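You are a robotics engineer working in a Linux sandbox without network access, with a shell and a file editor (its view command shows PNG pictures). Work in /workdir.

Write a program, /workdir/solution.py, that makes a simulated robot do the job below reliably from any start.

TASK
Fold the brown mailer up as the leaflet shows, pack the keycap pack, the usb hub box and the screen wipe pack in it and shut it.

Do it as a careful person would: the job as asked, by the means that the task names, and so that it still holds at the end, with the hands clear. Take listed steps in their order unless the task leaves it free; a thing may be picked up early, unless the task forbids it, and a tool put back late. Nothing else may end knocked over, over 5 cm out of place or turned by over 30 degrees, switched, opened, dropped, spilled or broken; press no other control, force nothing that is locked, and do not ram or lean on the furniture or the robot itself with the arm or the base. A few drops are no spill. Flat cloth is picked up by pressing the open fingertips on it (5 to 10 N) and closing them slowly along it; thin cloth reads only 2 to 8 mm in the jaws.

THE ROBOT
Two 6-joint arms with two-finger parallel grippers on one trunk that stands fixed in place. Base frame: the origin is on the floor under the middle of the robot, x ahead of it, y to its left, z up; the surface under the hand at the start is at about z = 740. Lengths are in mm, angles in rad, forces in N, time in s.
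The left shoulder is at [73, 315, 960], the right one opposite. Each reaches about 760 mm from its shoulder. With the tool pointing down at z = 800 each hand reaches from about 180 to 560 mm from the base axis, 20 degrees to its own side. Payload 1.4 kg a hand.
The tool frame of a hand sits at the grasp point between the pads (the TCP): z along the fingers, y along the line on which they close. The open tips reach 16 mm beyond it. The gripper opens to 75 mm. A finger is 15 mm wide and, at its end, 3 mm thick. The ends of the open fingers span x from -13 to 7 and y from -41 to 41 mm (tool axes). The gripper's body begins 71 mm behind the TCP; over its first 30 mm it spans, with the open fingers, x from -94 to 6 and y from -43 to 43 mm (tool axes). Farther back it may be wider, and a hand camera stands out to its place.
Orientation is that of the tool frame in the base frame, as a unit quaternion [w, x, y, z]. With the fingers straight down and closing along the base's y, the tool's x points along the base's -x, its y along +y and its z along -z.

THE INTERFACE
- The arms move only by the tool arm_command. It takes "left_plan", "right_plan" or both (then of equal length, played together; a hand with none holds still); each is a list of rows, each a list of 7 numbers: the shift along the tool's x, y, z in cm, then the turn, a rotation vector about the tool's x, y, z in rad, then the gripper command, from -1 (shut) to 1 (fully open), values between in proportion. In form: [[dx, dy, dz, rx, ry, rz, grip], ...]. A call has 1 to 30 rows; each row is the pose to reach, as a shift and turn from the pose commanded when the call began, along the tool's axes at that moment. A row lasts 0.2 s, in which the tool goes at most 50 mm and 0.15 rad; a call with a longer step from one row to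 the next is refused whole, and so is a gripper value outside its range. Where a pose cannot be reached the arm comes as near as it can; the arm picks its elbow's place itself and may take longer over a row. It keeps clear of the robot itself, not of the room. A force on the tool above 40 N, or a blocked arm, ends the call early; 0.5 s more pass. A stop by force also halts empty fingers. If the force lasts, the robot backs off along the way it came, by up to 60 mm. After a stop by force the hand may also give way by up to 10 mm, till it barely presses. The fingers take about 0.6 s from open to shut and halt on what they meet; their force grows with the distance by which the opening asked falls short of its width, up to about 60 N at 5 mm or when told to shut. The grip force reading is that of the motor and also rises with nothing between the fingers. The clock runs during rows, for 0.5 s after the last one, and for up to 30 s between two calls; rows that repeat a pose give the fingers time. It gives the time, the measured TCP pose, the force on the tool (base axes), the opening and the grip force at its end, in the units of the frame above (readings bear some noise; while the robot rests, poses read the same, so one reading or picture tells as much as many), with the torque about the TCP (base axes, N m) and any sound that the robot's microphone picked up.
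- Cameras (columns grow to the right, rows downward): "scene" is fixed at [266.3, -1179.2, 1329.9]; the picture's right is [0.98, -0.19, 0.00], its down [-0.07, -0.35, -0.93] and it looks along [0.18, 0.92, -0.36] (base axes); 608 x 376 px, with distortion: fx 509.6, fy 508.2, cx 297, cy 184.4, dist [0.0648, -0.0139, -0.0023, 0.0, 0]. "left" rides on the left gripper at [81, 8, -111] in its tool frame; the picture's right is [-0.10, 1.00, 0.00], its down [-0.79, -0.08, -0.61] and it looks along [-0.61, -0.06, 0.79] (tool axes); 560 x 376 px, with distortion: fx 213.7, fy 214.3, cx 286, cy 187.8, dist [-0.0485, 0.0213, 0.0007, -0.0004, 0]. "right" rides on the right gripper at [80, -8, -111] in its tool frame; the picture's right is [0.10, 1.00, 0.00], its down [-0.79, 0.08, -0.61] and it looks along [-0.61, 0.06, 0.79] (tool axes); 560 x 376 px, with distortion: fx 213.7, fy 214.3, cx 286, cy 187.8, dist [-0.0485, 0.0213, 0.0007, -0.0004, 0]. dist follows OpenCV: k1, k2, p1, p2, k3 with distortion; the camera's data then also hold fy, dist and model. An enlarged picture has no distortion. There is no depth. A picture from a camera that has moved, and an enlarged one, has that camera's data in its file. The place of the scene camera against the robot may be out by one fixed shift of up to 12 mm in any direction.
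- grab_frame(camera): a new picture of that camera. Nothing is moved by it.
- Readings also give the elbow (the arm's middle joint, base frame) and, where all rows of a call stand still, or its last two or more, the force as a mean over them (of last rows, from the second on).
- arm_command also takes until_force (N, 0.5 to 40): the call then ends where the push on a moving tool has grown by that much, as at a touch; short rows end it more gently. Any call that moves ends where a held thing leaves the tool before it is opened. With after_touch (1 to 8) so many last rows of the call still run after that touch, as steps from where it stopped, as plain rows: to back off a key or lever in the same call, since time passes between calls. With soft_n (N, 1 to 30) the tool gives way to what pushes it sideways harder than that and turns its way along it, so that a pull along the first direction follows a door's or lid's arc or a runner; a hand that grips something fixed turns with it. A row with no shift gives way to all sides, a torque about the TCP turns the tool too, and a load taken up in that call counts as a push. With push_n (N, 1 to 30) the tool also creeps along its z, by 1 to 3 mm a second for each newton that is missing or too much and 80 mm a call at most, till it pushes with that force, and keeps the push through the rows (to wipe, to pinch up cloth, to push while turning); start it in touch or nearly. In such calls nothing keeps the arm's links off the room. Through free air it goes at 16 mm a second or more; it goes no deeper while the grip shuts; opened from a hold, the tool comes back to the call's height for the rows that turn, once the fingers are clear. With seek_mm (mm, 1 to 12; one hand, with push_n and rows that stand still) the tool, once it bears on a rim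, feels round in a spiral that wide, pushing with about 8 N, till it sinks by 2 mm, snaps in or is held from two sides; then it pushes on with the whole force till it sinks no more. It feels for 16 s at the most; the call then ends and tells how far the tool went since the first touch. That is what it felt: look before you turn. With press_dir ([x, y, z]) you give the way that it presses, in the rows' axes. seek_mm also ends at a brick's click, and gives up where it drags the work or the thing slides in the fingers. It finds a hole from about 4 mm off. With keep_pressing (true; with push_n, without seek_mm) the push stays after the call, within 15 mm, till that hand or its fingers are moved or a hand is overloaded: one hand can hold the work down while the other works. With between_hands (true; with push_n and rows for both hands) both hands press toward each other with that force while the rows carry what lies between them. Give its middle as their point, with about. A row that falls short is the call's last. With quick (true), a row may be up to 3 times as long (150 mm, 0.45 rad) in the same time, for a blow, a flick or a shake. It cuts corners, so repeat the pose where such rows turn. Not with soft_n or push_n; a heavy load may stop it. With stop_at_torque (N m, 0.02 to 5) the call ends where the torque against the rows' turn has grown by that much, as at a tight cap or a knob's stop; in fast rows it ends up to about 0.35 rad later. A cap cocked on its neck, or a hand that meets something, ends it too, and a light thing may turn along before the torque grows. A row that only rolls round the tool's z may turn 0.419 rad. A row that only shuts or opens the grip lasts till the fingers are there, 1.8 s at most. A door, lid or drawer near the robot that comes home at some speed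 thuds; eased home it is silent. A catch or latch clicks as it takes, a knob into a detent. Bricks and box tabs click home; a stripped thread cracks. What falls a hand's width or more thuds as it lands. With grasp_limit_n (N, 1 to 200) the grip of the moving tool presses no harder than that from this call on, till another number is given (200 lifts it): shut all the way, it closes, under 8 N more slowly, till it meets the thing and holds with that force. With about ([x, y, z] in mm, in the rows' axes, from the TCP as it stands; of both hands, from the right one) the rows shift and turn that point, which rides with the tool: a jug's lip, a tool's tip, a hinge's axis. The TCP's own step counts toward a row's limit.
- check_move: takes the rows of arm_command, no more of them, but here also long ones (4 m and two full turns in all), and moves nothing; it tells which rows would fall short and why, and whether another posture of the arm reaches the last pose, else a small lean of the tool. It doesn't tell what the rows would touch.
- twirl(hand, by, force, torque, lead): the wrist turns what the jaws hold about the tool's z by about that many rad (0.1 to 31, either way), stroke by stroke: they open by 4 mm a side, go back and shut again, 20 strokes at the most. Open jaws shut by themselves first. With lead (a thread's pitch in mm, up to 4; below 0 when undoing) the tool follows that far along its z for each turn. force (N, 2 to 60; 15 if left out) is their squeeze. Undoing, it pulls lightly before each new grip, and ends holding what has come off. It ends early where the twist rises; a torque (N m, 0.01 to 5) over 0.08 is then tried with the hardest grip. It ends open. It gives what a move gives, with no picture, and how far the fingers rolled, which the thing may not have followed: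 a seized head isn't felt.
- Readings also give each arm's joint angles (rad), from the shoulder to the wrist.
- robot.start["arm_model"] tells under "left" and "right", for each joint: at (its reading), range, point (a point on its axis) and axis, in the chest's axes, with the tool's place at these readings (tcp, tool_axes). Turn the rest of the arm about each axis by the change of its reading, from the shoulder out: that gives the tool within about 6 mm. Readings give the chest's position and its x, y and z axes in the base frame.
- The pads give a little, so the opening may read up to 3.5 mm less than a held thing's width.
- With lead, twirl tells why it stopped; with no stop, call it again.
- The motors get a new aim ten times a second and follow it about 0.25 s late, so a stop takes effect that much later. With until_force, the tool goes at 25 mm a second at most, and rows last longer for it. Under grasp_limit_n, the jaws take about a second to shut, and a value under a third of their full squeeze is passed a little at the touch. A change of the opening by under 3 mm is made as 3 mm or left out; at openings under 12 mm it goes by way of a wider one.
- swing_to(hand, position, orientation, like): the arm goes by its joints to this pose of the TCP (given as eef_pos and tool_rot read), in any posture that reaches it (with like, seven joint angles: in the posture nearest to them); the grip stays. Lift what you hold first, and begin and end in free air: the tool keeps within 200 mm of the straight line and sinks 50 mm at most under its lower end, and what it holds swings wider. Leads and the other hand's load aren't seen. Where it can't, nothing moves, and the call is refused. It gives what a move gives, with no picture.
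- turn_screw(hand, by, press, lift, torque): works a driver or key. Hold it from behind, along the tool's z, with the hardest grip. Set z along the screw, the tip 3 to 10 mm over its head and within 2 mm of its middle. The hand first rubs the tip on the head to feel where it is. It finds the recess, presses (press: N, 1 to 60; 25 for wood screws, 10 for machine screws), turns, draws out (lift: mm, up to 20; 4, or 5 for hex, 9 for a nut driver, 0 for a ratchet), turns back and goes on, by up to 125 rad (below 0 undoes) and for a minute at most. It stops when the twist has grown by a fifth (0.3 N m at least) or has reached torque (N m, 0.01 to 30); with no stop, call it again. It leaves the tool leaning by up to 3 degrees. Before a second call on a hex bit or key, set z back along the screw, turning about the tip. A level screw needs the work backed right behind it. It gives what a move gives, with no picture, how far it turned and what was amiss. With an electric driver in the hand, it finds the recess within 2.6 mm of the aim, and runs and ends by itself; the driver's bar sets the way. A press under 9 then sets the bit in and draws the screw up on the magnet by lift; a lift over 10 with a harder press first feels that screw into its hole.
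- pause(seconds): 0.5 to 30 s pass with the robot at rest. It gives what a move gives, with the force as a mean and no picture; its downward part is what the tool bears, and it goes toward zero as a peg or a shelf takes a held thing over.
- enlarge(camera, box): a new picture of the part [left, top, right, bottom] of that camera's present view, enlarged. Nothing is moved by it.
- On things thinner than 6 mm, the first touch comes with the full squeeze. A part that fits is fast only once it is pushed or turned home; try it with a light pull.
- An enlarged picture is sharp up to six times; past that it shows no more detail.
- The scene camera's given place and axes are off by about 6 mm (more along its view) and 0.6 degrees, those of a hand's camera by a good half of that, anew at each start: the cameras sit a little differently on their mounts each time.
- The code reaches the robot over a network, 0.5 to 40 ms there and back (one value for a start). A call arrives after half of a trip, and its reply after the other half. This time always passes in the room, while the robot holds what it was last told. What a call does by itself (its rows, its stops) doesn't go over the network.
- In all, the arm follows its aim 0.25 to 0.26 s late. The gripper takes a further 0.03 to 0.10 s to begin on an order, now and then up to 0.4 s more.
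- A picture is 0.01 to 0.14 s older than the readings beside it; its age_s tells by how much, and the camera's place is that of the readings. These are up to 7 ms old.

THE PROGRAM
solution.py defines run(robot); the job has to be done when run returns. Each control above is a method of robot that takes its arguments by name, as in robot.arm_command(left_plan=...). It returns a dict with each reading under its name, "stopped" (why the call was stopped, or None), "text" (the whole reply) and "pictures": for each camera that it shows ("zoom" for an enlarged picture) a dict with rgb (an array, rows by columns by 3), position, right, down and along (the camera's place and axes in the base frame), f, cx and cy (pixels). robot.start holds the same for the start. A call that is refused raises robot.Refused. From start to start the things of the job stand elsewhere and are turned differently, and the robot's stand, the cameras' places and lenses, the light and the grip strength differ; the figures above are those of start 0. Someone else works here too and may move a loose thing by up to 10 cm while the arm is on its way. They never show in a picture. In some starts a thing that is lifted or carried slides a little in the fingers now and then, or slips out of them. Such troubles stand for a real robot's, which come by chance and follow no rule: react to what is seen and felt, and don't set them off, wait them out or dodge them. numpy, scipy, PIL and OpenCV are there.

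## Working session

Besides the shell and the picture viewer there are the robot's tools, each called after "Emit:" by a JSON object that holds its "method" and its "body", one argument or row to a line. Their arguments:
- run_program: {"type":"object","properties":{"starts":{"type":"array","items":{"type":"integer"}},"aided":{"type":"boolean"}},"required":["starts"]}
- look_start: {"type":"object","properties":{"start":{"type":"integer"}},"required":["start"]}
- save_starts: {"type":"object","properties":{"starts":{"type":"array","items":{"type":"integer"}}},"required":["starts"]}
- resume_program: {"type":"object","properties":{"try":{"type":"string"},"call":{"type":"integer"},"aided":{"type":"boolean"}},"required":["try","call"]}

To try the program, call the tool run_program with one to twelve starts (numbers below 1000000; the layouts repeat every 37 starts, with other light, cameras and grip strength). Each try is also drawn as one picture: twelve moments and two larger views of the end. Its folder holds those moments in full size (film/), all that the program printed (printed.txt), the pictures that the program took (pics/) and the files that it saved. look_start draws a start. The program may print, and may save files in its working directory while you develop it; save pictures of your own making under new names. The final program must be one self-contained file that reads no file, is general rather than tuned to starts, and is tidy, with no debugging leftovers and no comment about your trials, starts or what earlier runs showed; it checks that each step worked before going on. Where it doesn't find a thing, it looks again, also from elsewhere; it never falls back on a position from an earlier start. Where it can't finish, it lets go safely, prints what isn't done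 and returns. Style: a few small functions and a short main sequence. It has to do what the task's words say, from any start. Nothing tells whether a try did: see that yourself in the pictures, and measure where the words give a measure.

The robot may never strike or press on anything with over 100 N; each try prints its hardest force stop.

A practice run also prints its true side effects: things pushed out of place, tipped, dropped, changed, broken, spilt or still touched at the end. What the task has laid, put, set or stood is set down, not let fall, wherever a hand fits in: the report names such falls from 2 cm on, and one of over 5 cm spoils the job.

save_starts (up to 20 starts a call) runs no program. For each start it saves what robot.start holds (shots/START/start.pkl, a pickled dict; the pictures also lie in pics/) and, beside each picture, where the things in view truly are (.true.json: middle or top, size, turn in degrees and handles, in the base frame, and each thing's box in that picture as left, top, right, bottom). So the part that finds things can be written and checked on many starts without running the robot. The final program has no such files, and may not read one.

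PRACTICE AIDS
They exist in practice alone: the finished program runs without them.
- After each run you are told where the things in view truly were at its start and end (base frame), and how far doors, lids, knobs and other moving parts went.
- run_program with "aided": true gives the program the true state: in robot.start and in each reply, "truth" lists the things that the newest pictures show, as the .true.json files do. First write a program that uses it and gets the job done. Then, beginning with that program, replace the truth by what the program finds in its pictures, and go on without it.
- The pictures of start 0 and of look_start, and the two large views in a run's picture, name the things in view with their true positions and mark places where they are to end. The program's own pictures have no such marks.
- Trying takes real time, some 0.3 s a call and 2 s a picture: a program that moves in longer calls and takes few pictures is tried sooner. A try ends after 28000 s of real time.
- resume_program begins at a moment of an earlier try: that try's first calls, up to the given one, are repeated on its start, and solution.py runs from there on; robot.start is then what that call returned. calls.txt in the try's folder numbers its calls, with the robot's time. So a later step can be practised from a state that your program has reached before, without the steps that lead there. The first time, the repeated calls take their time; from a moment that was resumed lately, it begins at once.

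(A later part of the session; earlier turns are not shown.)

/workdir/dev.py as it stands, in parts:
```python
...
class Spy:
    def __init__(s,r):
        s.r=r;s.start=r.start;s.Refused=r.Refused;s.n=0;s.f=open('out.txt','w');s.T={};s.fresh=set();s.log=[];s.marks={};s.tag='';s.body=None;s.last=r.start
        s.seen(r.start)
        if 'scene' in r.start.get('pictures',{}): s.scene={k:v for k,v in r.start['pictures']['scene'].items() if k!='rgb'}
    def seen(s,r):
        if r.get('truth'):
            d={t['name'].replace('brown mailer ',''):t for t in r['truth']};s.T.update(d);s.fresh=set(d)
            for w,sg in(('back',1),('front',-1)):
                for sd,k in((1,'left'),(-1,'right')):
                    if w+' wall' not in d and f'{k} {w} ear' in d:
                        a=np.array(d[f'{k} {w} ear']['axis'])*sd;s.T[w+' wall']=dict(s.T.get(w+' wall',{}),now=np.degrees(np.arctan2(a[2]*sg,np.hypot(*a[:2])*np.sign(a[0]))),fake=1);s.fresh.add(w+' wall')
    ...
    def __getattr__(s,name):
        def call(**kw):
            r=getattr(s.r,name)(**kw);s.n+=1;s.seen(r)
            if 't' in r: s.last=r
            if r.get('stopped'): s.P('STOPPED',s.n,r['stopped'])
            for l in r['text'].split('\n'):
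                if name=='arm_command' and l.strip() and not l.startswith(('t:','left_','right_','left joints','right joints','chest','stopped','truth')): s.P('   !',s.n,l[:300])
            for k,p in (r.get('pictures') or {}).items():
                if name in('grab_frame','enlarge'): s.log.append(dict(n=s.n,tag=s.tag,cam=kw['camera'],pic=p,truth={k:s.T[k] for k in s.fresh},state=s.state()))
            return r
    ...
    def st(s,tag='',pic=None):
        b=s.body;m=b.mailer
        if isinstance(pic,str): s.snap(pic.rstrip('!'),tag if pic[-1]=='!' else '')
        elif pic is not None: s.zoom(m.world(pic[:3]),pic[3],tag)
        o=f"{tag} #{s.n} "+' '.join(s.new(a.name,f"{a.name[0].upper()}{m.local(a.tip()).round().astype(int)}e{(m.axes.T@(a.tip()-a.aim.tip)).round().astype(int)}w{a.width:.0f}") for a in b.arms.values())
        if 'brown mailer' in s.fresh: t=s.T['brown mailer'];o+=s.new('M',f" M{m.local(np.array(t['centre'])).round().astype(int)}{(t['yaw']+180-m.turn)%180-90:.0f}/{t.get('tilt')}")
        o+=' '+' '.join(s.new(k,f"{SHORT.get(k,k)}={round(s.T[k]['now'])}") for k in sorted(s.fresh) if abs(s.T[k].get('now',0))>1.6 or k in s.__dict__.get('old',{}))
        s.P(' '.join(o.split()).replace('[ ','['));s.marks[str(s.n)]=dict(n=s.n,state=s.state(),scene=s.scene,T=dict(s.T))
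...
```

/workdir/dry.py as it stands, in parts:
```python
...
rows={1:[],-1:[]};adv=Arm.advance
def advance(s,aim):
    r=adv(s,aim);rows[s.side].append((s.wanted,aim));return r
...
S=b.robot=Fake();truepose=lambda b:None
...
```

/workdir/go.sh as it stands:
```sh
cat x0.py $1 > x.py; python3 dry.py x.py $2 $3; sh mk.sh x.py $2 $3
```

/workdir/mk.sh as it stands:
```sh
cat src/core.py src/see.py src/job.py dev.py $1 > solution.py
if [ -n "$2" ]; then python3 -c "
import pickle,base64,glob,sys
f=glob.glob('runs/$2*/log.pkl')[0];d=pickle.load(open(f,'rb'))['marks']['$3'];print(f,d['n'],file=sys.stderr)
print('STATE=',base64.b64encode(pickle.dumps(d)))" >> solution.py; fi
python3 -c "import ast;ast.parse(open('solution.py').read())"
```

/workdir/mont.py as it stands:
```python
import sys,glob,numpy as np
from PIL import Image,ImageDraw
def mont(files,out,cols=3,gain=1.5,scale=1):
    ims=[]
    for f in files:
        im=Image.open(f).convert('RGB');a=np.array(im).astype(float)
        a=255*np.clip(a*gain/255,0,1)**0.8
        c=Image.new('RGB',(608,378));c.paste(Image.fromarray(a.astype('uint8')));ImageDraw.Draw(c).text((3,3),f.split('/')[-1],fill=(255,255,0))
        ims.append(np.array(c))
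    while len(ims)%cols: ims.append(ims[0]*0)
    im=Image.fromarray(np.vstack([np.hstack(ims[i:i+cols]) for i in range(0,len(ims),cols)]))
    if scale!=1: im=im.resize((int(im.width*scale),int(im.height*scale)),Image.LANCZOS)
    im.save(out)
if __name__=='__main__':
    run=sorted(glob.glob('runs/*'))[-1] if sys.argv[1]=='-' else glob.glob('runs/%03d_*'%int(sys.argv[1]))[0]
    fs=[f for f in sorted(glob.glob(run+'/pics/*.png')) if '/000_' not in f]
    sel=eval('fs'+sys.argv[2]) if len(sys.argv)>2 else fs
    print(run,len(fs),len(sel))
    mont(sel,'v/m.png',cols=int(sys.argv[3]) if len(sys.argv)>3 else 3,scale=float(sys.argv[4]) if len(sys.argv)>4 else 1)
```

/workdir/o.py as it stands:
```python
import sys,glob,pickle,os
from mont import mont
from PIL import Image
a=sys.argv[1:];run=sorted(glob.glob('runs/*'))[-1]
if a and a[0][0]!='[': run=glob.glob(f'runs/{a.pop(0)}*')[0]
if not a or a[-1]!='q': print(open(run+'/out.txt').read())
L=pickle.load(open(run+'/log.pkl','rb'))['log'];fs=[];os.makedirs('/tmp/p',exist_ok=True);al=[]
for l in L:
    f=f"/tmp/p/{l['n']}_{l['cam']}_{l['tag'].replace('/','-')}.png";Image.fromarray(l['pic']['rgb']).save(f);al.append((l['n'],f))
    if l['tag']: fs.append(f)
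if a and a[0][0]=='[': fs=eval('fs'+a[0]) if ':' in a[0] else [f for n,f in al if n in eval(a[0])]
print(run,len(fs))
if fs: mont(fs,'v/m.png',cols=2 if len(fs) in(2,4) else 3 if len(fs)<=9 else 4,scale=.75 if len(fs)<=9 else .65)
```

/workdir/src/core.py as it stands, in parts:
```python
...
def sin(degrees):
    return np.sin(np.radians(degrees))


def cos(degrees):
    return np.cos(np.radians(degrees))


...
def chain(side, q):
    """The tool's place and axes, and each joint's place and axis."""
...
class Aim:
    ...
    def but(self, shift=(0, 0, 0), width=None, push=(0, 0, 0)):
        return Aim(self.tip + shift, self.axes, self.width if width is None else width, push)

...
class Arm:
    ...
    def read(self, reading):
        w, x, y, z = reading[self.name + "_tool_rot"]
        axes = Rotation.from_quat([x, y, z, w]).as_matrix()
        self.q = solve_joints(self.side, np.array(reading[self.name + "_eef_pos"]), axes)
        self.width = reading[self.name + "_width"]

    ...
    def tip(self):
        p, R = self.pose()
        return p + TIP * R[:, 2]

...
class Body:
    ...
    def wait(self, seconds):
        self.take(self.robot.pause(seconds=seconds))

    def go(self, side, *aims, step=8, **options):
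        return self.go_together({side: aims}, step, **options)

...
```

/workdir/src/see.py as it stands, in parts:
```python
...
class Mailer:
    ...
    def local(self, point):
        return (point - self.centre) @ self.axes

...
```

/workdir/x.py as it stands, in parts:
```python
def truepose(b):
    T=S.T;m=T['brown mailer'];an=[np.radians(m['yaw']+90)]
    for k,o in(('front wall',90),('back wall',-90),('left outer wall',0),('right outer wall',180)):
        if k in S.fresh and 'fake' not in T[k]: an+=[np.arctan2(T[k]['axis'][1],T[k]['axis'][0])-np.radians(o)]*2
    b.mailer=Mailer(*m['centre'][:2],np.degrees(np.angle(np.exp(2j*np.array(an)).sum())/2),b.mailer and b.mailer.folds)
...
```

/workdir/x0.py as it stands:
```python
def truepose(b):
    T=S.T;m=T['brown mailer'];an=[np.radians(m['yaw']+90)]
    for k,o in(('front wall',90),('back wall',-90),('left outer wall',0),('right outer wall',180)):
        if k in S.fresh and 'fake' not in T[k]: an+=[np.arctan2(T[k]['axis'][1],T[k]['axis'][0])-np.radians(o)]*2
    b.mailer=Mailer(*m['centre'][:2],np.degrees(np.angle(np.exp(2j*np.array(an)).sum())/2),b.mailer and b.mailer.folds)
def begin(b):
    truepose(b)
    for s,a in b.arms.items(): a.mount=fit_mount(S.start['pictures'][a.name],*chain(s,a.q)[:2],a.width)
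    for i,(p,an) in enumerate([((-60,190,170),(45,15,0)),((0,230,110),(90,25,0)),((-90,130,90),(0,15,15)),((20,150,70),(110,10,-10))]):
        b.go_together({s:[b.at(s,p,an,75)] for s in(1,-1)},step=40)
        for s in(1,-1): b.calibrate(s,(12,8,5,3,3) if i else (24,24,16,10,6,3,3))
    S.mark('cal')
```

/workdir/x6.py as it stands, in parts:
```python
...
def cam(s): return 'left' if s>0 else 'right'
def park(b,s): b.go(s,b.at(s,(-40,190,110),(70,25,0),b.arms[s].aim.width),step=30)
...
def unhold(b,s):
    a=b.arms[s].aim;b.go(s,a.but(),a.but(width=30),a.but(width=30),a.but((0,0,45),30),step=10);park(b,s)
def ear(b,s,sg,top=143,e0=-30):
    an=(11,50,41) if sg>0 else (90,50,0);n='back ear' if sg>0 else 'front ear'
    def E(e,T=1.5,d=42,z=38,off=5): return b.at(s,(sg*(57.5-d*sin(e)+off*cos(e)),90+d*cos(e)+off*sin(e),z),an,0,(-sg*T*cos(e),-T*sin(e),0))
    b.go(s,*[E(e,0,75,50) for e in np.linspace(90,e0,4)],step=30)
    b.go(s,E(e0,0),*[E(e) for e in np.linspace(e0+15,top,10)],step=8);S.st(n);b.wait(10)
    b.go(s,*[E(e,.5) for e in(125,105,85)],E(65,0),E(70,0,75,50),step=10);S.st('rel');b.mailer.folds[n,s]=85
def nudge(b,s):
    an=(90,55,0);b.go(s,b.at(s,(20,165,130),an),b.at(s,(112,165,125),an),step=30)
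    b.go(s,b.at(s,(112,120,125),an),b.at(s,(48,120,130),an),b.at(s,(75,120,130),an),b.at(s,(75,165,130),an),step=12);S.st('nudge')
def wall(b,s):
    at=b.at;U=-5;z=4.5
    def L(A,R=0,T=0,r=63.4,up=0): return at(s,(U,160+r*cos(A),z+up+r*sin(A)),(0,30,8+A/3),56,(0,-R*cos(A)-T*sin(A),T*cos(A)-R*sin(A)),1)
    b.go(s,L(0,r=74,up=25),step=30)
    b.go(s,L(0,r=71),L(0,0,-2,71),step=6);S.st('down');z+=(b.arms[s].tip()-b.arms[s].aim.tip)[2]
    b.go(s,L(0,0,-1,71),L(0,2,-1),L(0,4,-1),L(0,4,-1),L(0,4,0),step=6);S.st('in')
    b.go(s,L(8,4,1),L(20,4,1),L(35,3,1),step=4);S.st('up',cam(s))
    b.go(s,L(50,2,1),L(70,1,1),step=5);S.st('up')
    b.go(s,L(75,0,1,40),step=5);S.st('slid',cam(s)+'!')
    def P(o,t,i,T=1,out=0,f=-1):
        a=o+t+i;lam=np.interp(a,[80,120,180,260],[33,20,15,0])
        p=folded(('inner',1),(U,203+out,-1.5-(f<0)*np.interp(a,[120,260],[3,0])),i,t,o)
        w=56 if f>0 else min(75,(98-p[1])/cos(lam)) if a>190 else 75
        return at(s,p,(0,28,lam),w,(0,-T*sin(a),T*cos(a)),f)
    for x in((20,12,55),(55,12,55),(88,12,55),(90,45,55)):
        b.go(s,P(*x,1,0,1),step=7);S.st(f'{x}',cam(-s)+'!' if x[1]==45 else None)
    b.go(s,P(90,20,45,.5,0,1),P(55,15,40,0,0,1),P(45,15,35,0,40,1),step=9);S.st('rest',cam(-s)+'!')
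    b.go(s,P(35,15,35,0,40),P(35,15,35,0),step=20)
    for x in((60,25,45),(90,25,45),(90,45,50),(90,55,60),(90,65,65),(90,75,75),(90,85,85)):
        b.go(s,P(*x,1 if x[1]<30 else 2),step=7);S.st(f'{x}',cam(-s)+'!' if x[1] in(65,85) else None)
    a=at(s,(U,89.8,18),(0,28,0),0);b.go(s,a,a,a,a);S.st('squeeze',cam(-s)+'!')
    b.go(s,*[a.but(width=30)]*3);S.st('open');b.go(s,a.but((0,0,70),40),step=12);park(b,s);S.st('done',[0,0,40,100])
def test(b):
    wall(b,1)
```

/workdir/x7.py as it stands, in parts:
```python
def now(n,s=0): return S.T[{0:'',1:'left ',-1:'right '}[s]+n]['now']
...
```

```bash
cd /workdir
python3 - <<'E'
s=open('x6.py').read()
s=s[:s.index('def ear')]+'''def ear(b,s,sg,top=143,e0=-30):
    an=(11,50,41) if sg>0 else (90,50,0);n='back ear' if sg>0 else 'front ear'
    def E(e,T=1.5,d=42,z=38,off=5): return b.at(s,(sg*(57.5-d*sin(e)+off*cos(e)),90+d*cos(e)+off*sin(e),z),an,0,(-sg*T*cos(e),-T*sin(e),0))
    b.go(s,*[E(e,0,75,50) for e in np.linspace(50,e0,3)],step=30)
    b.go(s,E(e0,0),*[E(e) for e in np.linspace(e0+15,top,10)],step=8);S.st(n);b.wait(10)
    b.go(s,*[E(e,.5) for e in(125,105,85)],E(60,0),E(50,0,75,50),step=10);S.st('rel');b.mailer.folds[n,s]=85
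'''+s[s.index('def nudge'):s.index('def wall')]+'''def wall(b,s):
    at=b.at;z=4.5
    def L(A,R=0,T=0,r=63.4,up=0): return at(s,(-5,160+r*cos(A),z+up+r*sin(A)),(0,30,8+A/3),50,(0,-R*cos(A)-T*sin(A),T*cos(A)-R*sin(A)),1)
    b.go(s,L(0,r=74,up=25),step=30)
    b.go(s,L(0,r=71),L(0,0,-2,71),step=6);S.st('down');z+=(b.arms[s].tip()-b.arms[s].aim.tip)[2]
    b.go(s,L(0,0,-1,71),L(0,2,-1),L(0,4,-1),L(0,4,-1),L(0,4,0),step=6);S.st('in')
    b.go(s,L(8,4,1),L(20,4,1),L(35,3,1),L(50,2,1),L(70,1,1),L(75,0,1,40),step=4);S.st('slid',cam(s))
    def P(v,z,roll,w,f,fv=0,fz=0,pitch=40,u=5): return at(s,(u,v,z),(0,pitch,roll),w,(0,fv,fz),f)
    b.go(s,P(160,68,33,40,1,-1,0),P(120,88,30,30,1,-1,0),P(75,90,20,30,1,-1,-1),step=7);S.st('up')
    b.go(s,P(120,88,30,30,1),P(150,70,30,30,1),P(165,135,30,30,1),step=10);S.st('rest',cam(s)+'!')
    b.go(s,P(185,125,35,60,-1),P(170,70,35,60,-1),step=20)
    for v,z,r,w,fv,fz in((120,92,30,75,-1,0),(80,98,20,75,-1,-1),(55,88,18,75,-1,-1.5),(44,68,15,75,0,-2),(46,45,8,54,1,-1.5),(50,25,3,48,1,0),(58,13,0,40,0,0)):
        b.go(s,P(v,z,r,w,-1,fv,fz,u=np.interp(z,[25,88],[12,5])),step=6);S.st(f'{v},{z}')
    def Q(z,w,f=0): return P(89.8,z,0,w,0,0,-f,u=12)
    b.go(s,P(70,13,0,27,-1,u=12),P(80,14,0,16,-1,u=12),*[Q(14,0)]*3,step=4);S.st('squeeze')
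    b.go(s,Q(9,0),Q(9,0,15),Q(9,0,15));S.st('press')
    b.go(s,*[Q(9,18,15)]*3);S.st('open')
    b.go(s,Q(14,18),Q(40,30));S.st('done')
    for k in('outer','top','inner','front ear','back ear'): b.mailer.folds[k,s]=90
def grip(b,s):
    a=b.at(s,(0,89.8,38),(0,35,0),0);b.go(s,a.but(width=30),a,a,a,a.but(push=(0,0,-15)))
def test(b):
    wall(b,1);grip(b,1);unhold(b,-1);S.st('swap','right!');truepose(b);ear(b,-1,1,e0=30);ear(b,-1,-1,e0=30);park(b,-1);S.st('ears','right');wall(b,-1);grip(b,-1);S.st('end',[0,0,60,120])
'''
open('x6.py','w').write(s)
E
sh go.sh x6.py 030 163
```

```text
[252, 50] 6 {'panel': (-1.0, 'finger', ('top', 1), 1, 2)}
[252, 42] 2 {'arms': (17.58, 'knob', 'knob', 1)}runs/030_start14/log.pkl 163
```

Emit:
{"method": "resume_program", "body": {
  "try": "030_start14",
  "call": 163,
  "aided": true
}}

```text
start 14: the program ran to its end; ended at 537 s after 55 calls; force stops 1, the hardest at 74 N; side effects: parcel left side is still touched; parcel left inner is still touched; parcel right roll is still touched; picture: runs/042_start14/film.png
truly, at the start (base frame, mm): brown mailer middle [391.0, -1.0, 741.0], turned -85.0 degrees; keycap pack middle [450.0, 319.0, 749.0], turned -15.0 degrees; brown mailer inside top [395.0, -1.0, 743.0], turned -85.0 degrees; usb hub box middle [552.0, 203.0, 749.0], turned -135.0 degrees; screen wipe pack middle [459.0, -332.0, 748.0], turned -82.0 degrees; brown mailer right front ear middle [314.0, -123.0, 741.0], turned to -0.0 degrees (shut 90.0, open 0.0); brown mailer right outer wall middle [402.0, -126.0, 741.0], turned to -0.0 degrees (shut 90.0, open 0.0); brown mailer front wall middle [304.0, -9.0, 741.0], turned to -0.0 degrees (shut 90.0, open 0.0); brown mailer right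 wall top middle [404.0, -161.0, 741.0], turned to 0.0 degrees (shut 90.0, open 0.0); brown mailer right inner wall middle [407.0, -195.0, 741.0], turned to 0.0 degrees (shut 90.0, open 0.0); brown mailer right back ear middle [487.0, -109.0, 741.0], turned to 0.0 degrees (shut 90.0, open 0.0); brown mailer back wall middle [479.0, 6.0, 741.0], turned to -0.0 degrees (shut 90.0, open 0.0); brown mailer left front ear middle [295.0, 106.0, 741.0], turned to -0.0 degrees (shut 90.0, open 0.0); brown mailer left outer wall middle [381.0, 123.0, 741.0], turned to -0.0 degrees (shut 90.0, open 0.0); brown mailer right lid wing middle [574.0, -92.0, 741.0], turned to 0.0 degrees (shut 90.0, open 0.0); brown mailer left wall top middle [378.0, 158.0, 741.0], turned to 0.0 degrees (shut 90.0, open 0.0)
truly, at the end (base frame, mm): brown mailer middle [385.0, 1.0, 741.0], turned -81.0 degrees; keycap pack middle [450.0, 319.0, 749.0], turned -15.0 degrees; usb hub box middle [552.0, 203.0, 749.0], turned -135.0 degrees; screen wipe pack middle [459.0, -332.0, 748.0], turned -82.0 degrees; brown mailer right outer wall middle [400.0, -92.0, 773.0], turned to 89.7 degrees (shut 90.0, open 0.0); brown mailer left wall top middle [372.0, 89.0, 806.0], turned to 63.0 degrees (shut 90.0, open 0.0); brown mailer right inner wall middle [398.0, -84.0, 776.0], turned to 106.4 degrees (shut 90.0, open 0.0); brown mailer left inner wall middle [372.0, 87.0, 777.0], turned to 116.7 degrees (shut 90.0, open 0.0); brown mailer left outer wall middle [371.0, 93.0, 773.0], turned to 90.3 degrees (shut 90.0, open 0.0); brown mailer right back ear middle [433.0, -83.0, 774.0], turned to 89.5 degrees (shut 90.0, open 0.0); brown mailer right front ear middle [368.0, -93.0, 772.0], turned to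 89.5 degrees (shut 90.0, open 0.0); brown mailer left back ear middle [406.0, 95.0, 774.0], turned to 89.8 degrees (shut 90.0, open 0.0); brown mailer left front ear middle [341.0, 85.0, 772.0], turned to 89.8 degrees (shut 90.0, open 0.0); brown mailer right wall top middle [399.0, -89.0, 806.0], turned to 70.1 degrees (shut 90.0, open 0.0); brown mailer left lid wing middle [436.0, 115.0, 859.0], turned to 1.4 degrees (shut 90.0, open 0.0); brown mailer back wall middle [444.0, 10.0, 773.0], turned to 84.0 degrees (shut 90.0, open 0.0)
truly, parts that move: brown mailer right front ear turns from 90 (shut) to 0 (open) degrees: -0 at the start, -0 to 148.7 on the way, 89.5 at the end; brown mailer right outer wall turns from 90 (shut) to 0 (open) degrees: -0 at the start, -0 to 90.4 on the way, 89.7 at the end; brown mailer front wall turns from 90 (shut) to 0 (open) degrees: -0 at the start, -0 to 90.4 on the way, 90.1 at the end; brown mailer right wall top turns from 90 (shut) to 0 (open) degrees: 0 at the start, -0.3 to 89.7 on the way, 70.1 at the end; brown mailer right inner wall turns from 90 (shut) to 0 (open) degrees: 0 at the start, -0.3 to 111 on the way, 106.4 at the end; brown mailer right back ear turns from 90 (shut) to 0 (open) degrees: 0 at the start, 0 to 140.2 on the way, 89.5 at the end; brown mailer back wall turns from 90 (shut) to 0 (open) degrees: -0 at the start, -0 to 87.4 on the way, 84 at the end; brown mailer left front ear turns from 90 (shut) to 0 (open) degrees: -0 at the start, -0 to 90.2 on the way, 89.8 at the end
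```

```bash
cd /workdir && python3 o.py
```

```text
down #165 L[-8 207 7]e[-3 1 -1]w50 R[-59 -55 46]e[-2 0 1]w2 M[-2 1 2]0/0 B=87 F=90 lbe=80 lfe=89 rbe=63 rfe=68
in #166 L[-9 201 7]e[-4 3 -1]w50
slid #168 L[-7 154 52]e[-2 5 -4]w50 li=9 lo=14 lt=34
up #169 L[0 77 91]e[-5 16 -4]w30 R[-58 -55 46]e[-2 0 1]w2 M[-2 1 1]0/0 B=83 lbe=90 lfe=90 li=-4 lo=90 lt=22
rest #171 L[6 153 145]e[1 1 2]w29 M[-2 1 2]0/0 B=82 lbe=80 lfe=89 li=0 lo=44 lt=16
120,92 #173 L[5 149 75]e[0 -3 2]w75 B=81 lbe=86 li=2 lo=74 lt=17
80,98 #174 L[2 117 83]e[-3 2 -2]w75 lbe=90 lfe=90 li=6 lo=90 lt=29
55,88 #175 L[2 102 71]e[-3 12 -5]w75 M[-2 1 1]0/0 li=16 lt=58
44,68 #176 L[6 84 57]e[-1 4 -1]w75 B=82 lbe=91 li=36 lt=63
46,45 #177 L[10 72 43]e[0 -1 1]w54 lbe=90 li=56 lt=68
50,25 #178 L[13 71 27]e[1 -3 3]w50 li=68 lt=70
58,13 #179 L[15 75 17]e[3 -3 4]w40 li=79 lt=71
squeeze #180 L[17 92 15]e[5 2 1]w8 B=83 li=113 lt=67
press #181 L[13 91 12]e[1 2 3]w8
open #182 L[12 88 9]e[0 -1 0]w18 M[-2 1 2]0/0 lbe=89 li=98 lo=89 lt=74
done #183 L[15 82 43]e[3 -8 3]w30 lfe=89 li=91 lo=88 lt=57
swap #187 L[7 92 42]e[7 2 4]w8 R[-41 -193 110]e[-1 -3 0]w30 M[-1 1 2]2/1 lbe=90 lfe=90 li=114 lo=90 lt=66
back ear #189 L[11 91 42]e[7 2 4]w8 R[31 -60 41]e[3 0 3]w0 M[0 0 2]-0/1 rbe=140
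rel #191 L[11 91 42]e[6 2 4]w8 R[1 -141 49]e[-2 1 -1]w0 B=82 li=115 lt=65 rbe=83 rfe=52
front ear #193 L[11 91 42]e[6 3 4]w8 R[-33 -59 37]e[-5 1 -1]w0 M[-1 0 2]-0/0 rfe=149
rel #195 L[10 92 42]e[6 3 4]w8 R[-2 -141 52]e[1 1 2]w0 M[-1 1 2]-0/0 rfe=88
ears #197 R[-37 -185 115]e[3 5 5]w0 M[-2 1 2]-0/0
down #199 R[-8 -207 8]e[-3 0 1]w50 lt=64
in #200 L[10 92 42]e[6 4 4]w8 R[-8 -196 9]e[-3 2 0]w50
slid #202 L[10 93 42]e[5 4 4]w8 R[-5 -150 56]e[0 -1 -1]w50 M[-2 2 2]1/0 li=116 ri=10 ro=16 rt=29
up #203 R[3 -71 94]e[-2 -10 -1]w30 M[-2 2 1]1/0 rbe=90 rfe=90 ri=0 ro=90 rt=19
STOPPED 204 stopped in row 1 (right hand): the held thing left the tool; the commanded pose is now the measured one
rest #206 L[10 94 42]e[6 6 4]w8 R[4 -151 144]e[-1 1 1]w30 M[-2 2 2]1/0 ri=1 rt=14
120,92 #208 R[2 -150 72]e[-3 3 -1]w73 rbe=86 rfe=88 ri=2 ro=70 rt=15
80,98 #209 R[1 -119 82]e[-4 -3 -3]w73 rbe=90 rfe=90 ri=4 ro=90 rt=20
55,88 #210 L[10 95 42]e[6 6 4]w8 R[10 -96 78]e[5 -6 2]w73 lt=63 ri=12 rt=49
44,68 #211 R[12 -84 60]e[4 -4 1]w73 M[-2 2 1]1/0 ri=19 rt=78
46,45 #212 L[10 94 42]e[6 6 4]w8 R[11 -71 43]e[1 2 2]w54 B=84 ri=38 rt=85
50,25 #213 R[13 -71 27]e[1 3 3]w47 li=117 ri=54 rt=88
58,13 #214 R[16 -71 18]e[4 7 5]w40 ri=60 rt=90
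squeeze #215 L[10 95 42]e[5 7 4]w8 R[17 -86 18]e[5 4 4]w8 M[-2 4 1]1/0 li=116 ri=111 rt=69
press #216 R[13 -87 15]e[1 3 6]w8 li=117
STOPPED 217 stopped in row 1 (right hand): the force on the tool passed its limit at 74 N (the readings are from after the stop); the commanded pose is now the measured one
   ! 217 stops so far: 1, the hardest at 74 N
  File "solution.py", line 592, in wall
    b.go(s,*[Q(9,18,15)]*3);S.st('open')
    ~~~~^^^^^^^^^^^^^^^^^^^
  File "solution.py", line 231, in go
    return self.go_together({side: aims}, step, **options)
           ~~~~~~~~~~~~~~~~^^^^^^^^^^^^^^^^^^^^^^^^^^^^^^^
  File "solution.py", line 243, in go_together
    return self.play({arm: [arm.advance(aim) for aim in paths[side][1:]]
           ~~~~~~~~~^^^^^^^^^^^^^^^^^^^^^^^^^^^^^^^^^^^^^^^^^^^^^^^^^^^^
                      for side, arm in self.arms.items() if side in paths}, options)
                      ^^^^^^^^^^^^^^^^^^^^^^^^^^^^^^^^^^^^^^^^^^^^^^^^^^^^^^^^^^^^^^
  File "solution.py", line 261, in play
    raise Trouble(reply["stopped"] or "a move fell short")
sol.Trouble: stopped in row 1 (right hand): the force on the tool passed its limit at 74 N (the readings are from after the stop); the commanded pose is now the measured one

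fail #218 L[13 95 44]e[8 6 6]w8 R[14 -84 13]e[2 6 4]w19 ri=106 rt=70

runs/042_start14 4
```

```bash
cd /workdir && python3 - <<'E'
s=open('x6.py').read()
s=s.replace("pitch=40,u=5): return at(s,(u,v,z),(0,pitch,roll)","pitch=40,u=5): return at(s,(u,v,z),(0,pitch,roll)")
a=s.index('    def Q(z,w,f=0)');b=s.index("    for k in('outer'")
s=s[:a]+'''    def Q(z,w,f=0): return P(89.8-w/8,z,0,w,0,0,-f,44,16)
    b.go(s,P(70,13,0,27,-1,u=12),P(80,14,0,16,-1,u=12),Q(21,16),step=4);S.st('squeeze')
    b.go(s,Q(17,16),Q(16,16,3),step=3)
    for f in(10,14,18):
        b.go(s,Q(15,16,f),Q(15,16,f));S.st('press')
        t=b.go(s,*[Q(15,0,f)]*3);S.st('shut')
        t+=b.go(s,*[Q(15,16,f)]*3);S.st('open')
        if 'click' in t: break
    b.go(s,Q(16,16),Q(20,30),Q(40,30));S.st('done')
'''+s[b:]
s=s.replace("((120,92,30,75,-1,0),(80,98,20,75,-1,-1),(55,88,18,75,-1,-1.5),(44,68,15,75,0,-2),","((120,92,30,75,-1,0),(80,100,20,75,-1,-.5),(55,90,18,75,-1,-1.5),(42,68,15,75,0,-2),").replace(";S.st(f'{v},{z}')","")
open('x6.py','w').write(s)
s=open('dev.py').read()
s=s.replace('''w{a.width:.0f}")''','''w{a.width:.0f}"+(f"f{s.last[a.name+'_contact_force'][2]:.0f}" if s.last[a.name+'_contact_force'][2]>8 and a.name+'_plan' in s.kw else ''))''').replace("s.n+=1;s.seen(r)","s.n+=1;s.seen(r);s.kw=kw").replace("s.tag='';s.body=None","s.tag='';s.kw={};s.body=None")
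s=s.replace("if s.last[a.name+'_contact_force'][2]>8 and a.name+'_plan' in s.kw","if a.name+'_plan' in s.kw and s.last[a.name+'_contact_force'][2]>8")
open('dev.py','w').write(s)
E
sh go.sh x6.py 030 163
```

```text
[252, 54] 7 {'panel': (-1.0, 'finger', ('top', 1), 1, 3)}
[252, 42] 2 {'arms': (17.58, 'knob', 'knob', 1)}runs/030_start14/log.pkl 163
```

Emit:
{"method": "resume_program", "body": {
  "try": "030_start14",
  "call": 163,
  "aided": true
}}

```text
start 14: the program ran to its end; ended at 558 s after 72 calls; force stops 0; side effects: parcel right side is still touched; parcel right inner is still touched; parcel left side is still touched; parcel left inner is still touched; picture: runs/043_start14/film.png
truly, at the start (base frame, mm): brown mailer middle [391.0, -1.0, 741.0], turned -85.0 degrees; keycap pack middle [450.0, 319.0, 749.0], turned -15.0 degrees; brown mailer inside top [395.0, -1.0, 743.0], turned -85.0 degrees; usb hub box middle [552.0, 203.0, 749.0], turned -135.0 degrees; screen wipe pack middle [459.0, -332.0, 748.0], turned -82.0 degrees; brown mailer right front ear middle [314.0, -123.0, 741.0], turned to -0.0 degrees (shut 90.0, open 0.0); brown mailer right outer wall middle [402.0, -126.0, 741.0], turned to -0.0 degrees (shut 90.0, open 0.0); brown mailer front wall middle [304.0, -9.0, 741.0], turned to -0.0 degrees (shut 90.0, open 0.0); brown mailer right wall top middle [404.0, -161.0, 741.0], turned to 0.0 degrees (shut 90.0, open 0.0); brown mailer right inner wall middle [407.0, -195.0, 741.0], turned to 0.0 degrees (shut 90.0, open 0.0); brown mailer right back ear middle [487.0, -109.0, 741.0], turned to 0.0 degrees (shut 90.0, open 0.0); brown mailer back wall middle [479.0, 6.0, 741.0], turned to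 -0.0 degrees (shut 90.0, open 0.0); brown mailer left front ear middle [295.0, 106.0, 741.0], turned to -0.0 degrees (shut 90.0, open 0.0); brown mailer left outer wall middle [381.0, 123.0, 741.0], turned to -0.0 degrees (shut 90.0, open 0.0); brown mailer right lid wing middle [574.0, -92.0, 741.0], turned to 0.0 degrees (shut 90.0, open 0.0); brown mailer left wall top middle [378.0, 158.0, 741.0], turned to 0.0 degrees (shut 90.0, open 0.0)
truly, at the end (base frame, mm): brown mailer middle [385.0, 0.0, 742.0], turned -82.0 degrees; keycap pack middle [450.0, 319.0, 749.0], turned -15.0 degrees; usb hub box middle [552.0, 203.0, 749.0], turned -135.0 degrees; screen wipe pack middle [459.0, -332.0, 748.0], turned -82.0 degrees; brown mailer right wall top middle [398.0, -89.0, 806.0], turned to 68.8 degrees (shut 90.0, open 0.0); brown mailer left wall top middle [372.0, 89.0, 806.0], turned to 64.9 degrees (shut 90.0, open 0.0); brown mailer left inner wall middle [372.0, 86.0, 776.0], turned to 114.9 degrees (shut 90.0, open 0.0); brown mailer right inner wall middle [398.0, -86.0, 776.0], turned to 111.2 degrees (shut 90.0, open 0.0); brown mailer left outer wall middle [372.0, 93.0, 773.0], turned to 90.3 degrees (shut 90.0, open 0.0); brown mailer right outer wall middle [399.0, -92.0, 773.0], turned to 90.0 degrees (shut 90.0, open 0.0); brown mailer right front ear middle [367.0, -93.0, 772.0], turned to 89.6 degrees (shut 90.0, open 0.0); brown mailer left back ear middle [406.0, 95.0, 774.0], turned to 89.8 degrees (shut 90.0, open 0.0); brown mailer left front ear middle [341.0, 85.0, 772.0], turned to 89.8 degrees (shut 90.0, open 0.0); brown mailer right back ear middle [432.0, -84.0, 774.0], turned to 89.6 degrees (shut 90.0, open 0.0); brown mailer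 left lid wing middle [437.0, 114.0, 859.0], turned to 1.4 degrees (shut 90.0, open 0.0); brown mailer right lid wing middle [468.0, -94.0, 859.0], turned to 0.0 degrees (shut 90.0, open 0.0)
truly, parts that move: brown mailer right front ear turns from 90 (shut) to 0 (open) degrees: -0 at the start, -0 to 149.7 on the way, 89.6 at the end; brown mailer right outer wall turns from 90 (shut) to 0 (open) degrees: -0 at the start, -0 to 90.4 on the way, 90 at the end; brown mailer front wall turns from 90 (shut) to 0 (open) degrees: -0 at the start, -0 to 91 on the way, 90.1 at the end; brown mailer right wall top turns from 90 (shut) to 0 (open) degrees: 0 at the start, -0.3 to 89.6 on the way, 68.8 at the end; brown mailer right inner wall turns from 90 (shut) to 0 (open) degrees: 0 at the start, 0 to 111.2 on the way, 111.2 at the end; brown mailer right back ear turns from 90 (shut) to 0 (open) degrees: 0 at the start, 0 to 140 on the way, 89.6 at the end; brown mailer back wall turns from 90 (shut) to 0 (open) degrees: -0 at the start, -0 to 87.4 on the way, 83.9 at the end; brown mailer left front ear turns from 90 (shut) to 0 (open) degrees: -0 at the start, -0 to 90.2 on the way, 89.8 at the end
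```

```bash
cd /workdir && python3 o.py
```

```text
down #165 L[-8 207 7]e[-3 1 -1]w50f11 R[-59 -55 46]e[-2 0 1]w2 M[-2 1 2]0/0 B=87 F=90 lbe=80 lfe=89 rbe=63 rfe=68
in #166 L[-9 201 7]e[-4 3 -1]w50
slid #168 L[-7 154 53]e[-2 4 -3]w50 li=10 lo=16 lt=29
up #169 L[0 78 90]e[-5 17 -5]w30f8 R[-58 -55 46]e[-2 0 1]w2 M[-2 1 1]0/0 B=83 lbe=91 lfe=90 li=-2 lo=90 lt=20
rest #171 L[7 153 145]e[2 1 2]w29 M[-2 1 2]0/0 B=82 lbe=80 lfe=89 li=1 lo=44 lt=13
squeeze #180 L[14 88 18]e[-2 0 -3]w16 M[-2 1 2]0/1 B=83 F=91 lbe=89 lfe=90 li=105 lo=90 lt=69
press #182 L[14 88 16]e[-2 0 1]w16f15 M[-2 1 2]0/0 F=90 li=102 lt=72
shut #183 L[16 90 16]e[0 0 1]w8f12 M[-2 1 1]0/0 lbe=90 li=110 lt=70
open #184 L[14 91 15]e[-2 4 0]w16f14 M[-2 1 2]0/0 li=109
press #185 L[13 92 14]e[-3 4 -1]w16f18
shut #186 L[12 91 14]e[-4 1 -1]w8f14 li=111 lt=69
open #187 L[12 91 13]e[-4 3 -2]w16f19 li=109 lt=70
press #188 L[10 91 12]e[-6 3 -3]w16f23
shut #189 L[9 92 12]e[-7 2 -3]w8f20 li=111 lt=69
open #190 L[10 89 12]e[-6 1 -3]w16f22 li=109 lt=70
done #191 L[17 82 42]e[1 -4 2]w30 lbe=89 lfe=89 li=91 lo=88 lt=58
swap #195 L[7 93 42]e[7 3 4]w8 R[-41 -191 110]e[-1 -1 0]w30 M[-2 1 2]1/0 lbe=90 lfe=90 li=112 lo=90 lt=68
back ear #197 L[12 92 41]e[7 3 3]w8 R[33 -60 41]e[4 -1 3]w0 M[0 0 2]1/0 F=91 li=113 lt=67 rbe=140
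rel #199 R[1 -141 49]e[-2 1 -1]w0 M[0 1 2]1/0 B=82 rbe=82 rfe=53
front ear #201 L[11 91 42]e[7 3 4]w8 R[-33 -60 37]e[-5 -1 -1]w0 F=90 rfe=150
rel #203 L[11 92 42]e[6 3 4]w8 R[-2 -141 50]e[1 1 0]w0 lt=66 rfe=89
ears #205 R[-38 -188 113]e[2 2 3]w0
down #207 R[-8 -207 8]e[-3 -1 0]w50 li=114
in #208 L[11 92 42]e[6 4 4]w8 R[-8 -196 9]e[-3 2 0]w50 M[-1 1 2]1/0
slid #210 L[11 93 42]e[6 4 4]w8 R[-4 -151 57]e[1 -2 0]w50 ri=11 ro=17 rt=26
up #211 L[10 93 42]e[6 4 4]w8 R[3 -72 94]e[-2 -11 -1]w30 M[0 2 1]2/0 rbe=90 rfe=90 ri=1 ro=90 rt=17
rest #213 R[5 -152 145]e[0 0 2]w30 M[0 2 2]2/0 ri=2 rt=12
squeeze #222 L[10 94 42]e[6 5 4]w8 R[14 -86 20]e[-2 2 -1]w16 M[-1 3 2]2/0 B=84 lt=65 ri=106 rt=70
press #224 R[14 -87 16]e[-2 0 1]w16f18 M[-1 3 1]2/0
shut #225 L[10 94 42]e[6 6 4]w8 R[15 -88 16]e[-1 2 1]w8f15 li=115 ri=110
open #226 R[14 -84 15]e[-2 3 0]w16f17 ri=109
press #227 R[13 -86 14]e[-3 2 -1]w16f20
shut #228 R[11 -89 14]e[-5 1 -1]w8f19 ri=110
open #229 R[12 -85 14]e[-4 2 -1]w16f21 ri=109
press #230 R[11 -86 13]e[-5 1 -2]w16f24
shut #231 L[10 94 42]e[5 6 4]w8 R[10 -90 13]e[-6 0 -2]w8f22 M[0 4 1]2/0 ri=110
open #232 L[10 95 42]e[6 6 4]w8 R[11 -85 13]e[-5 2 -2]w16f23 ri=109
done #233 L[10 94 42]e[5 6 4]w8 R[15 -85 42]e[-1 1 2]w30
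end #235 L[9 95 42]e[5 6 4]w8 R[3 -87 43]e[3 2 5]w8 M[-2 3 2]1/0 ri=111 rt=69

runs/043_start14 4
```

```bash
cd /workdir && cat x6.py > x7.py && cat >> x7.py <<'E'
def fine(s): S.P('     ',[now(k,s) for k in('outer wall','wall top','inner wall')],S.last.get(cam(s)+'_finger_force'),S.last.get(cam(s)+'_width'))
def test(b):
    s=1;S.st('',cam(-1));fine(s)
    def Q(z,w,f=0): return b.at(s,(16,89.8-w/8,z),(0,44,0),w,(0,0,-f))
    for g in(4,8,12,18):
        b.go(s,*[Q(18,0)]*8,grasp_limit_n=g);S.st(f'g{g}');fine(s)
        for f in(8,15,22): t=b.go(s,Q(16,0,f),Q(15,0,f));S.st(f'f{f}');fine(s)
        if now('wall top',s)>85: break
        b.go(s,Q(18,0),*[Q(18,16)]*3)
E
sh go.sh x7.py 043 180
```

```text
runs/043_start14/log.pkl 180
```

Emit:
{"method": "resume_program", "body": {
  "try": "043_start14",
  "call": 180,
  "aided": true
}}

```text
start 14: the program ran to its end; ended at 450 s after 6 calls; force stops 0; side effects: parcel front is still touched; parcel left side is still touched; parcel left inner is still touched; parcel left roll is still touched; picture: runs/044_start14/film.png
truly, at the start (base frame, mm): brown mailer middle [391.0, -1.0, 741.0], turned -85.0 degrees; keycap pack middle [450.0, 319.0, 749.0], turned -15.0 degrees; brown mailer inside top [395.0, -1.0, 743.0], turned -85.0 degrees; usb hub box middle [552.0, 203.0, 749.0], turned -135.0 degrees; screen wipe pack middle [459.0, -332.0, 748.0], turned -82.0 degrees; brown mailer right front ear middle [314.0, -123.0, 741.0], turned to -0.0 degrees (shut 90.0, open 0.0); brown mailer right outer wall middle [402.0, -126.0, 741.0], turned to -0.0 degrees (shut 90.0, open 0.0); brown mailer front wall middle [304.0, -9.0, 741.0], turned to -0.0 degrees (shut 90.0,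 open 0.0); brown mailer right wall top middle [404.0, -161.0, 741.0], turned to 0.0 degrees (shut 90.0, open 0.0); brown mailer right inner wall middle [407.0, -195.0, 741.0], turned to 0.0 degrees (shut 90.0, open 0.0); brown mailer right back ear middle [487.0, -109.0, 741.0], turned to 0.0 degrees (shut 90.0, open 0.0); brown mailer back wall middle [479.0, 6.0, 741.0], turned to -0.0 degrees (shut 90.0, open 0.0); brown mailer left front ear middle [295.0, 106.0, 741.0], turned to -0.0 degrees (shut 90.0, open 0.0); brown mailer left outer wall middle [381.0, 123.0, 741.0], turned to -0.0 degrees (shut 90.0, open 0.0); brown mailer right lid wing middle [574.0, -92.0, 741.0], turned to 0.0 degrees (shut 90.0, open 0.0); brown mailer left wall top middle [378.0, 158.0, 741.0], turned to 0.0 degrees (shut 90.0, open 0.0)
truly, at the end (base frame, mm): brown mailer middle [387.0, -3.0, 741.0], turned -84.0 degrees; brown mailer inside top [391.0, -3.0, 743.0], turned -84.0 degrees; usb hub box middle [552.0, 203.0, 749.0], turned -135.0 degrees; screen wipe pack middle [459.0, -332.0, 748.0], turned -82.0 degrees; brown mailer left outer wall middle [377.0, 90.0, 773.0], turned to 90.0 degrees (shut 90.0, open 0.0); brown mailer left inner wall middle [378.0, 83.0, 775.0], turned to 102.6 degrees (shut 90.0, open 0.0); brown mailer left back ear middle [413.0, 90.0, 774.0], turned to 89.6 degrees (shut 90.0, open 0.0); brown mailer left front ear middle [346.0, 83.0, 772.0], turned to 89.6 degrees (shut 90.0, open 0.0); brown mailer left wall top middle [378.0, 86.0, 805.0], turned to 77.7 degrees (shut 90.0, open 0.0); brown mailer right front ear middle [365.0, -106.0, 772.0], turned to 67.9 degrees (shut 90.0, open 0.0); brown mailer front wall middle [331.0, -9.0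, 773.0], turned to 90.2 degrees (shut 90.0, open 0.0); brown mailer right outer wall middle [401.0, -128.0, 742.0], turned to 0.1 degrees (shut 90.0, open 0.0); brown mailer right back ear middle [436.0, -100.0, 774.0], turned to 63.1 degrees (shut 90.0, open 0.0); brown mailer back wall middle [447.0, 3.0, 773.0], turned to 83.1 degrees (shut 90.0, open 0.0); brown mailer left lid wing middle [445.0, 109.0, 859.0], turned to 1.4 degrees (shut 90.0, open 0.0); brown mailer right wall top middle [404.0, -162.0, 742.0], turned to -0.3 degrees (shut 90.0, open 0.0)
truly, parts that move: brown mailer right front ear turns from 90 (shut) to 0 (open) degrees: -0 at the start, -0 to 67.9 on the way, 67.9 at the end; brown mailer right outer wall turns from 90 (shut) to 0 (open) degrees: -0 at the start, -0 to 0.1 on the way, 0.1 at the end; brown mailer front wall turns from 90 (shut) to 0 (open) degrees: -0 at the start, -0 to 91 on the way, 90.2 at the end; brown mailer right wall top turns from 90 (shut) to 0 (open) degrees: 0 at the start, -0.3 to 0 on the way, -0.3 at the end; brown mailer right inner wall turns from 90 (shut) to 0 (open) degrees: 0 at the start, 0 to 0 on the way, 0 at the end; brown mailer right back ear turns from 90 (shut) to 0 (open) degrees: 0 at the start, 0 to 63.1 on the way, 63.1 at the end; brown mailer back wall turns from 90 (shut) to 0 (open) degrees: -0 at the start, -0 to 87.4 on the way, 83.1 at the end; brown mailer left front ear turns from 90 (shut) to 0 (open) degrees: -0 at the start, -0 to 90.2 on the way, 89.6 at the end
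```

```bash
cd /workdir && python3 o.py
```

```text
#181 L[14 88 18]e[-2 0 -3]w16 R[-58 -55 46]e[-2 0 1]w2 M[-2 1 2]0/1 B=83 F=91 lbe=89 lfe=90 li=105 lo=90 lt=69 rbe=63 rfe=68
      [89.6, 69.2, 104.7] 1.1 15.9
g4 #182 L[15 92 17]e[-1 2 -1]w9 M[-2 1 2]0/0 F=90 lbe=90 li=111
      [90.3, 68.9, 111.1] 4.4 9.2
f8 #183 L[15 90 16]e[-1 0 1]w10f13 M[-2 1 1]0/0 li=107 lt=73
      [90.2, 73.3, 106.9] 5.5 9.5
f15 #184 L[13 92 13]e[-3 2 -2]w9f21 li=104 lt=76
      [90.0, 76.3, 104.0] 5.5 9.2
   ! 185 left hand out of reach, approached as far as the arm can: row 1 (row 1: the arm would meet the robot's body; short by 9.0 mm and 0.035 rad)
  File "solution.py", line 609, in test
    for f in(8,15,22): t=b.go(s,Q(16,0,f),Q(15,0,f));S.st(f'f{f}');fine(s)
                         ~~~~^^^^^^^^^^^^^^^^^^^^^^^
  File "solution.py", line 231, in go
    return self.go_together({side: aims}, step, **options)
           ~~~~~~~~~~~~~~~~^^^^^^^^^^^^^^^^^^^^^^^^^^^^^^^
  File "solution.py", line 243, in go_together
    return self.play({arm: [arm.advance(aim) for aim in paths[side][1:]]
           ~~~~~~~~~^^^^^^^^^^^^^^^^^^^^^^^^^^^^^^^^^^^^^^^^^^^^^^^^^^^^
                      for side, arm in self.arms.items() if side in paths}, options)
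                      ^^^^^^^^^^^^^^^^^^^^^^^^^^^^^^^^^^^^^^^^^^^^^^^^^^^^^^^^^^^^^^
  File "solution.py", line 261, in play
    raise Trouble(reply["stopped"] or "a move fell short")
sol.Trouble: a move fell short

fail #186 L[11 93 11]e[-5 4 -4]w9 li=103 lt=78

runs/044_start14 1
```

```bash
cd /workdir && cat x6.py > x7.py && cat >> x7.py <<'E'
import copy
def fine(s): S.P('     ',[now(k,s) for k in('outer wall','wall top','inner wall')],S.last.get(cam(s)+'_finger_force'),S.last.get(cam(s)+'_width'))
def probe(b,s,aim):
    a=copy.deepcopy(b.arms[s]);r=S.check_move(**{a.name+'_plan':a.rows([a.advance(aim)])});p,R=chain(s,a.command)[:2]
    if r: S.P(b.mailer.local(p+16*R[:,2]),R[:,2].round(2).tolist(),a.command.round(2).tolist(),r['text'][:160].replace('\n',' '))
def test(b):
    s=1
    def Q(z,w,f=0): return b.at(s,(16,89.8-w/8,z),(0,44,0),w,(0,0,-f))
    S.st('',cam(-1));probe(b,s,Q(15,0,22))
    for f in(10,14,17):
        t=b.go(s,*[Q(15,18,f)]*3);S.st(f'f{f}');fine(s)
        if 'click' in t: break
    unhold(b,-1);probe(b,s,Q(15,0,22));probe(b,s,Q(15,0,35))
    for f in(22,26):
        if 'click' in t: break
        t=b.go(s,*[Q(15,18,f)]*3);S.st(f'f{f}');fine(s)
    b.go(s,Q(16,18),Q(30,30));S.st('up');fine(s)
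E
sh go.sh x7.py 044 184
```

```text
runs/044_start14/log.pkl 184
```

Emit:
{"method": "resume_program", "body": {
  "try": "044_start14",
  "call": 184,
  "aided": true
}}

```text
start 14: the program ran to its end; ended at 456 s after 8 calls; force stops 0; side effects: none; picture: runs/045_start14/film.png
truly, at the start (base frame, mm): brown mailer middle [391.0, -1.0, 741.0], turned -85.0 degrees; keycap pack middle [450.0, 319.0, 749.0], turned -15.0 degrees; brown mailer inside top [395.0, -1.0, 743.0], turned -85.0 degrees; usb hub box middle [552.0, 203.0, 749.0], turned -135.0 degrees; screen wipe pack middle [459.0, -332.0, 748.0], turned -82.0 degrees; brown mailer right front ear middle [314.0, -123.0, 741.0], turned to -0.0 degrees (shut 90.0, open 0.0); brown mailer right outer wall middle [402.0, -126.0, 741.0], turned to -0.0 degrees (shut 90.0, open 0.0); brown mailer front wall middle [304.0, -9.0, 741.0], turned to -0.0 degrees (shut 90.0, open 0.0); brown mailer right wall top middle [404.0, -161.0, 741.0], turned to 0.0 degrees (shut 90.0, open 0.0); brown mailer right inner wall middle [407.0, -195.0, 741.0], turned to 0.0 degrees (shut 90.0, open 0.0); brown mailer right back ear middle [487.0, -109.0, 741.0], turned to 0.0 degrees (shut 90.0, open 0.0); brown mailer back wall middle [479.0, 6.0, 741.0], turned to -0.0 degrees (shut 90.0, open 0.0); brown mailer left front ear middle [295.0, 106.0, 741.0], turned to -0.0 degrees (shut 90.0, open 0.0); brown mailer left outer wall middle [381.0, 123.0, 741.0], turned to -0.0 degrees (shut 90.0, open 0.0); brown mailer right lid wing middle [574.0, -92.0, 741.0], turned to 0.0 degrees (shut 90.0, open 0.0); brown mailer left wall top middle [378.0, 158.0, 741.0], turned to 0.0 degrees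 (shut 90.0, open 0.0)
truly, at the end (base frame, mm): brown mailer middle [387.0, -3.0, 741.0], turned -84.0 degrees; keycap pack middle [450.0, 319.0, 749.0], turned -15.0 degrees; brown mailer inside top [391.0, -3.0, 743.0], turned -84.0 degrees; usb hub box middle [552.0, 203.0, 749.0], turned -135.0 degrees; screen wipe pack middle [459.0, -332.0, 748.0], turned -82.0 degrees; brown mailer left inner wall middle [378.0, 83.0, 775.0], turned to 98.4 degrees (shut 90.0, open 0.0); brown mailer left outer wall middle [378.0, 90.0, 773.0], turned to 89.6 degrees (shut 90.0, open 0.0); brown mailer left wall top middle [378.0, 87.0, 805.0], turned to 80.8 degrees (shut 90.0, open 0.0); brown mailer left back ear middle [410.0, 90.0, 773.0], turned to 89.5 degrees (shut 90.0, open 0.0); brown mailer left front ear middle [347.0, 83.0, 772.0], turned to 89.5 degrees (shut 90.0, open 0.0); brown mailer back wall middle [445.0, 3.0, 773.0], turned to 87.9 degrees (shut 90.0, open 0.0); brown mailer left lid wing middle [435.0, 108.0, 860.0], turned to 1.4 degrees (shut 90.0, open 0.0); brown mailer front wall middle [331.0, -9.0, 773.0], turned to 90.2 degrees (shut 90.0, open 0.0); brown mailer lid middle [447.0, 3.0, 859.0], turned to 0.9 degrees (shut 90.0, open 0.0); brown mailer right inner wall middle [408.0, -196.0, 742.0], turned to 0.4 degrees (shut 90.0, open 0.0); brown mailer right wall top middle [404.0, -162.0, 742.0], turned to -0.2 degrees (shut 90.0, open 0.0)
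truly, parts that move: brown mailer right front ear turns from 90 (shut) to 0 (open) degrees: -0 at the start, -0 to 67.9 on the way, 67.8 at the end; brown mailer right outer wall turns from 90 (shut) to 0 (open) degrees: -0 at the start, -0 to 0.1 on the way, 0.1 at the end; brown mailer front wall turns from 90 (shut) to 0 (open) degrees: -0 at the start, -0 to 91 on the way, 90.2 at the end; brown mailer right wall top turns from 90 (shut) to 0 (open) degrees: 0 at the start, -0.3 to 0 on the way, -0.2 at the end; brown mailer right inner wall turns from 90 (shut) to 0 (open) degrees: 0 at the start, 0 to 0.4 on the way, 0.4 at the end; brown mailer right back ear turns from 90 (shut) to 0 (open) degrees: 0 at the start, 0 to 63.1 on the way, 63.1 at the end; brown mailer back wall turns from 90 (shut) to 0 (open) degrees: -0 at the start, -0 to 87.9 on the way, 87.9 at the end; brown mailer left front ear turns from 90 (shut) to 0 (open) degrees: -0 at the start, -0 to 90 on the way, 89.5 at the end
```

```bash
cd /workdir && python3 o.py
```

```text
#185 L[13 92 13]e[-3 2 -2]w9 R[-58 -55 46]e[-2 0 1]w2 M[-2 1 1]0/0 B=83 F=90 lbe=90 lfe=90 li=104 lo=90 lt=76 rbe=63 rfe=68
[-74.3 159.2 -54.9] [0.41, 0.19, -0.89] [-0.75, 0.63, 0.82, -0.06, 0.43, -0.66] every row is in reach
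   ! 187 heard: click, click
f10 #187 L[13 89 13]e[-3 1 -2]w18f12 M[-2 1 2]0/0 B=88 li=98 lt=81
      [90.0, 80.7, 98.5] 0.2 18.4
[-67.7 152.  -45.5] [0.43, 0.16, -0.89] [-0.75, 0.59, 0.82, -0.06, 0.42, -0.66] every row is in reach
[-121.1  195.3  -64.6] [0.24, 0.26, -0.94] [-0.75, 0.65, 0.85, 0.07, 0.36, -0.66] left hand would fall short: row 1 (row 1: the arm would meet the robot's body; short by 75.0 mm and 0.244 rad; no clear posture reaches the last pose from here;
up #192 L[17 81 33]e[1 -5 3]w30 R[-41 -194 110]e[-1 -4 0]w30 M[-2 1 1]0/0
      [89.6, 80.8, 98.4] 0.0 30.2

runs/045_start14 0
```

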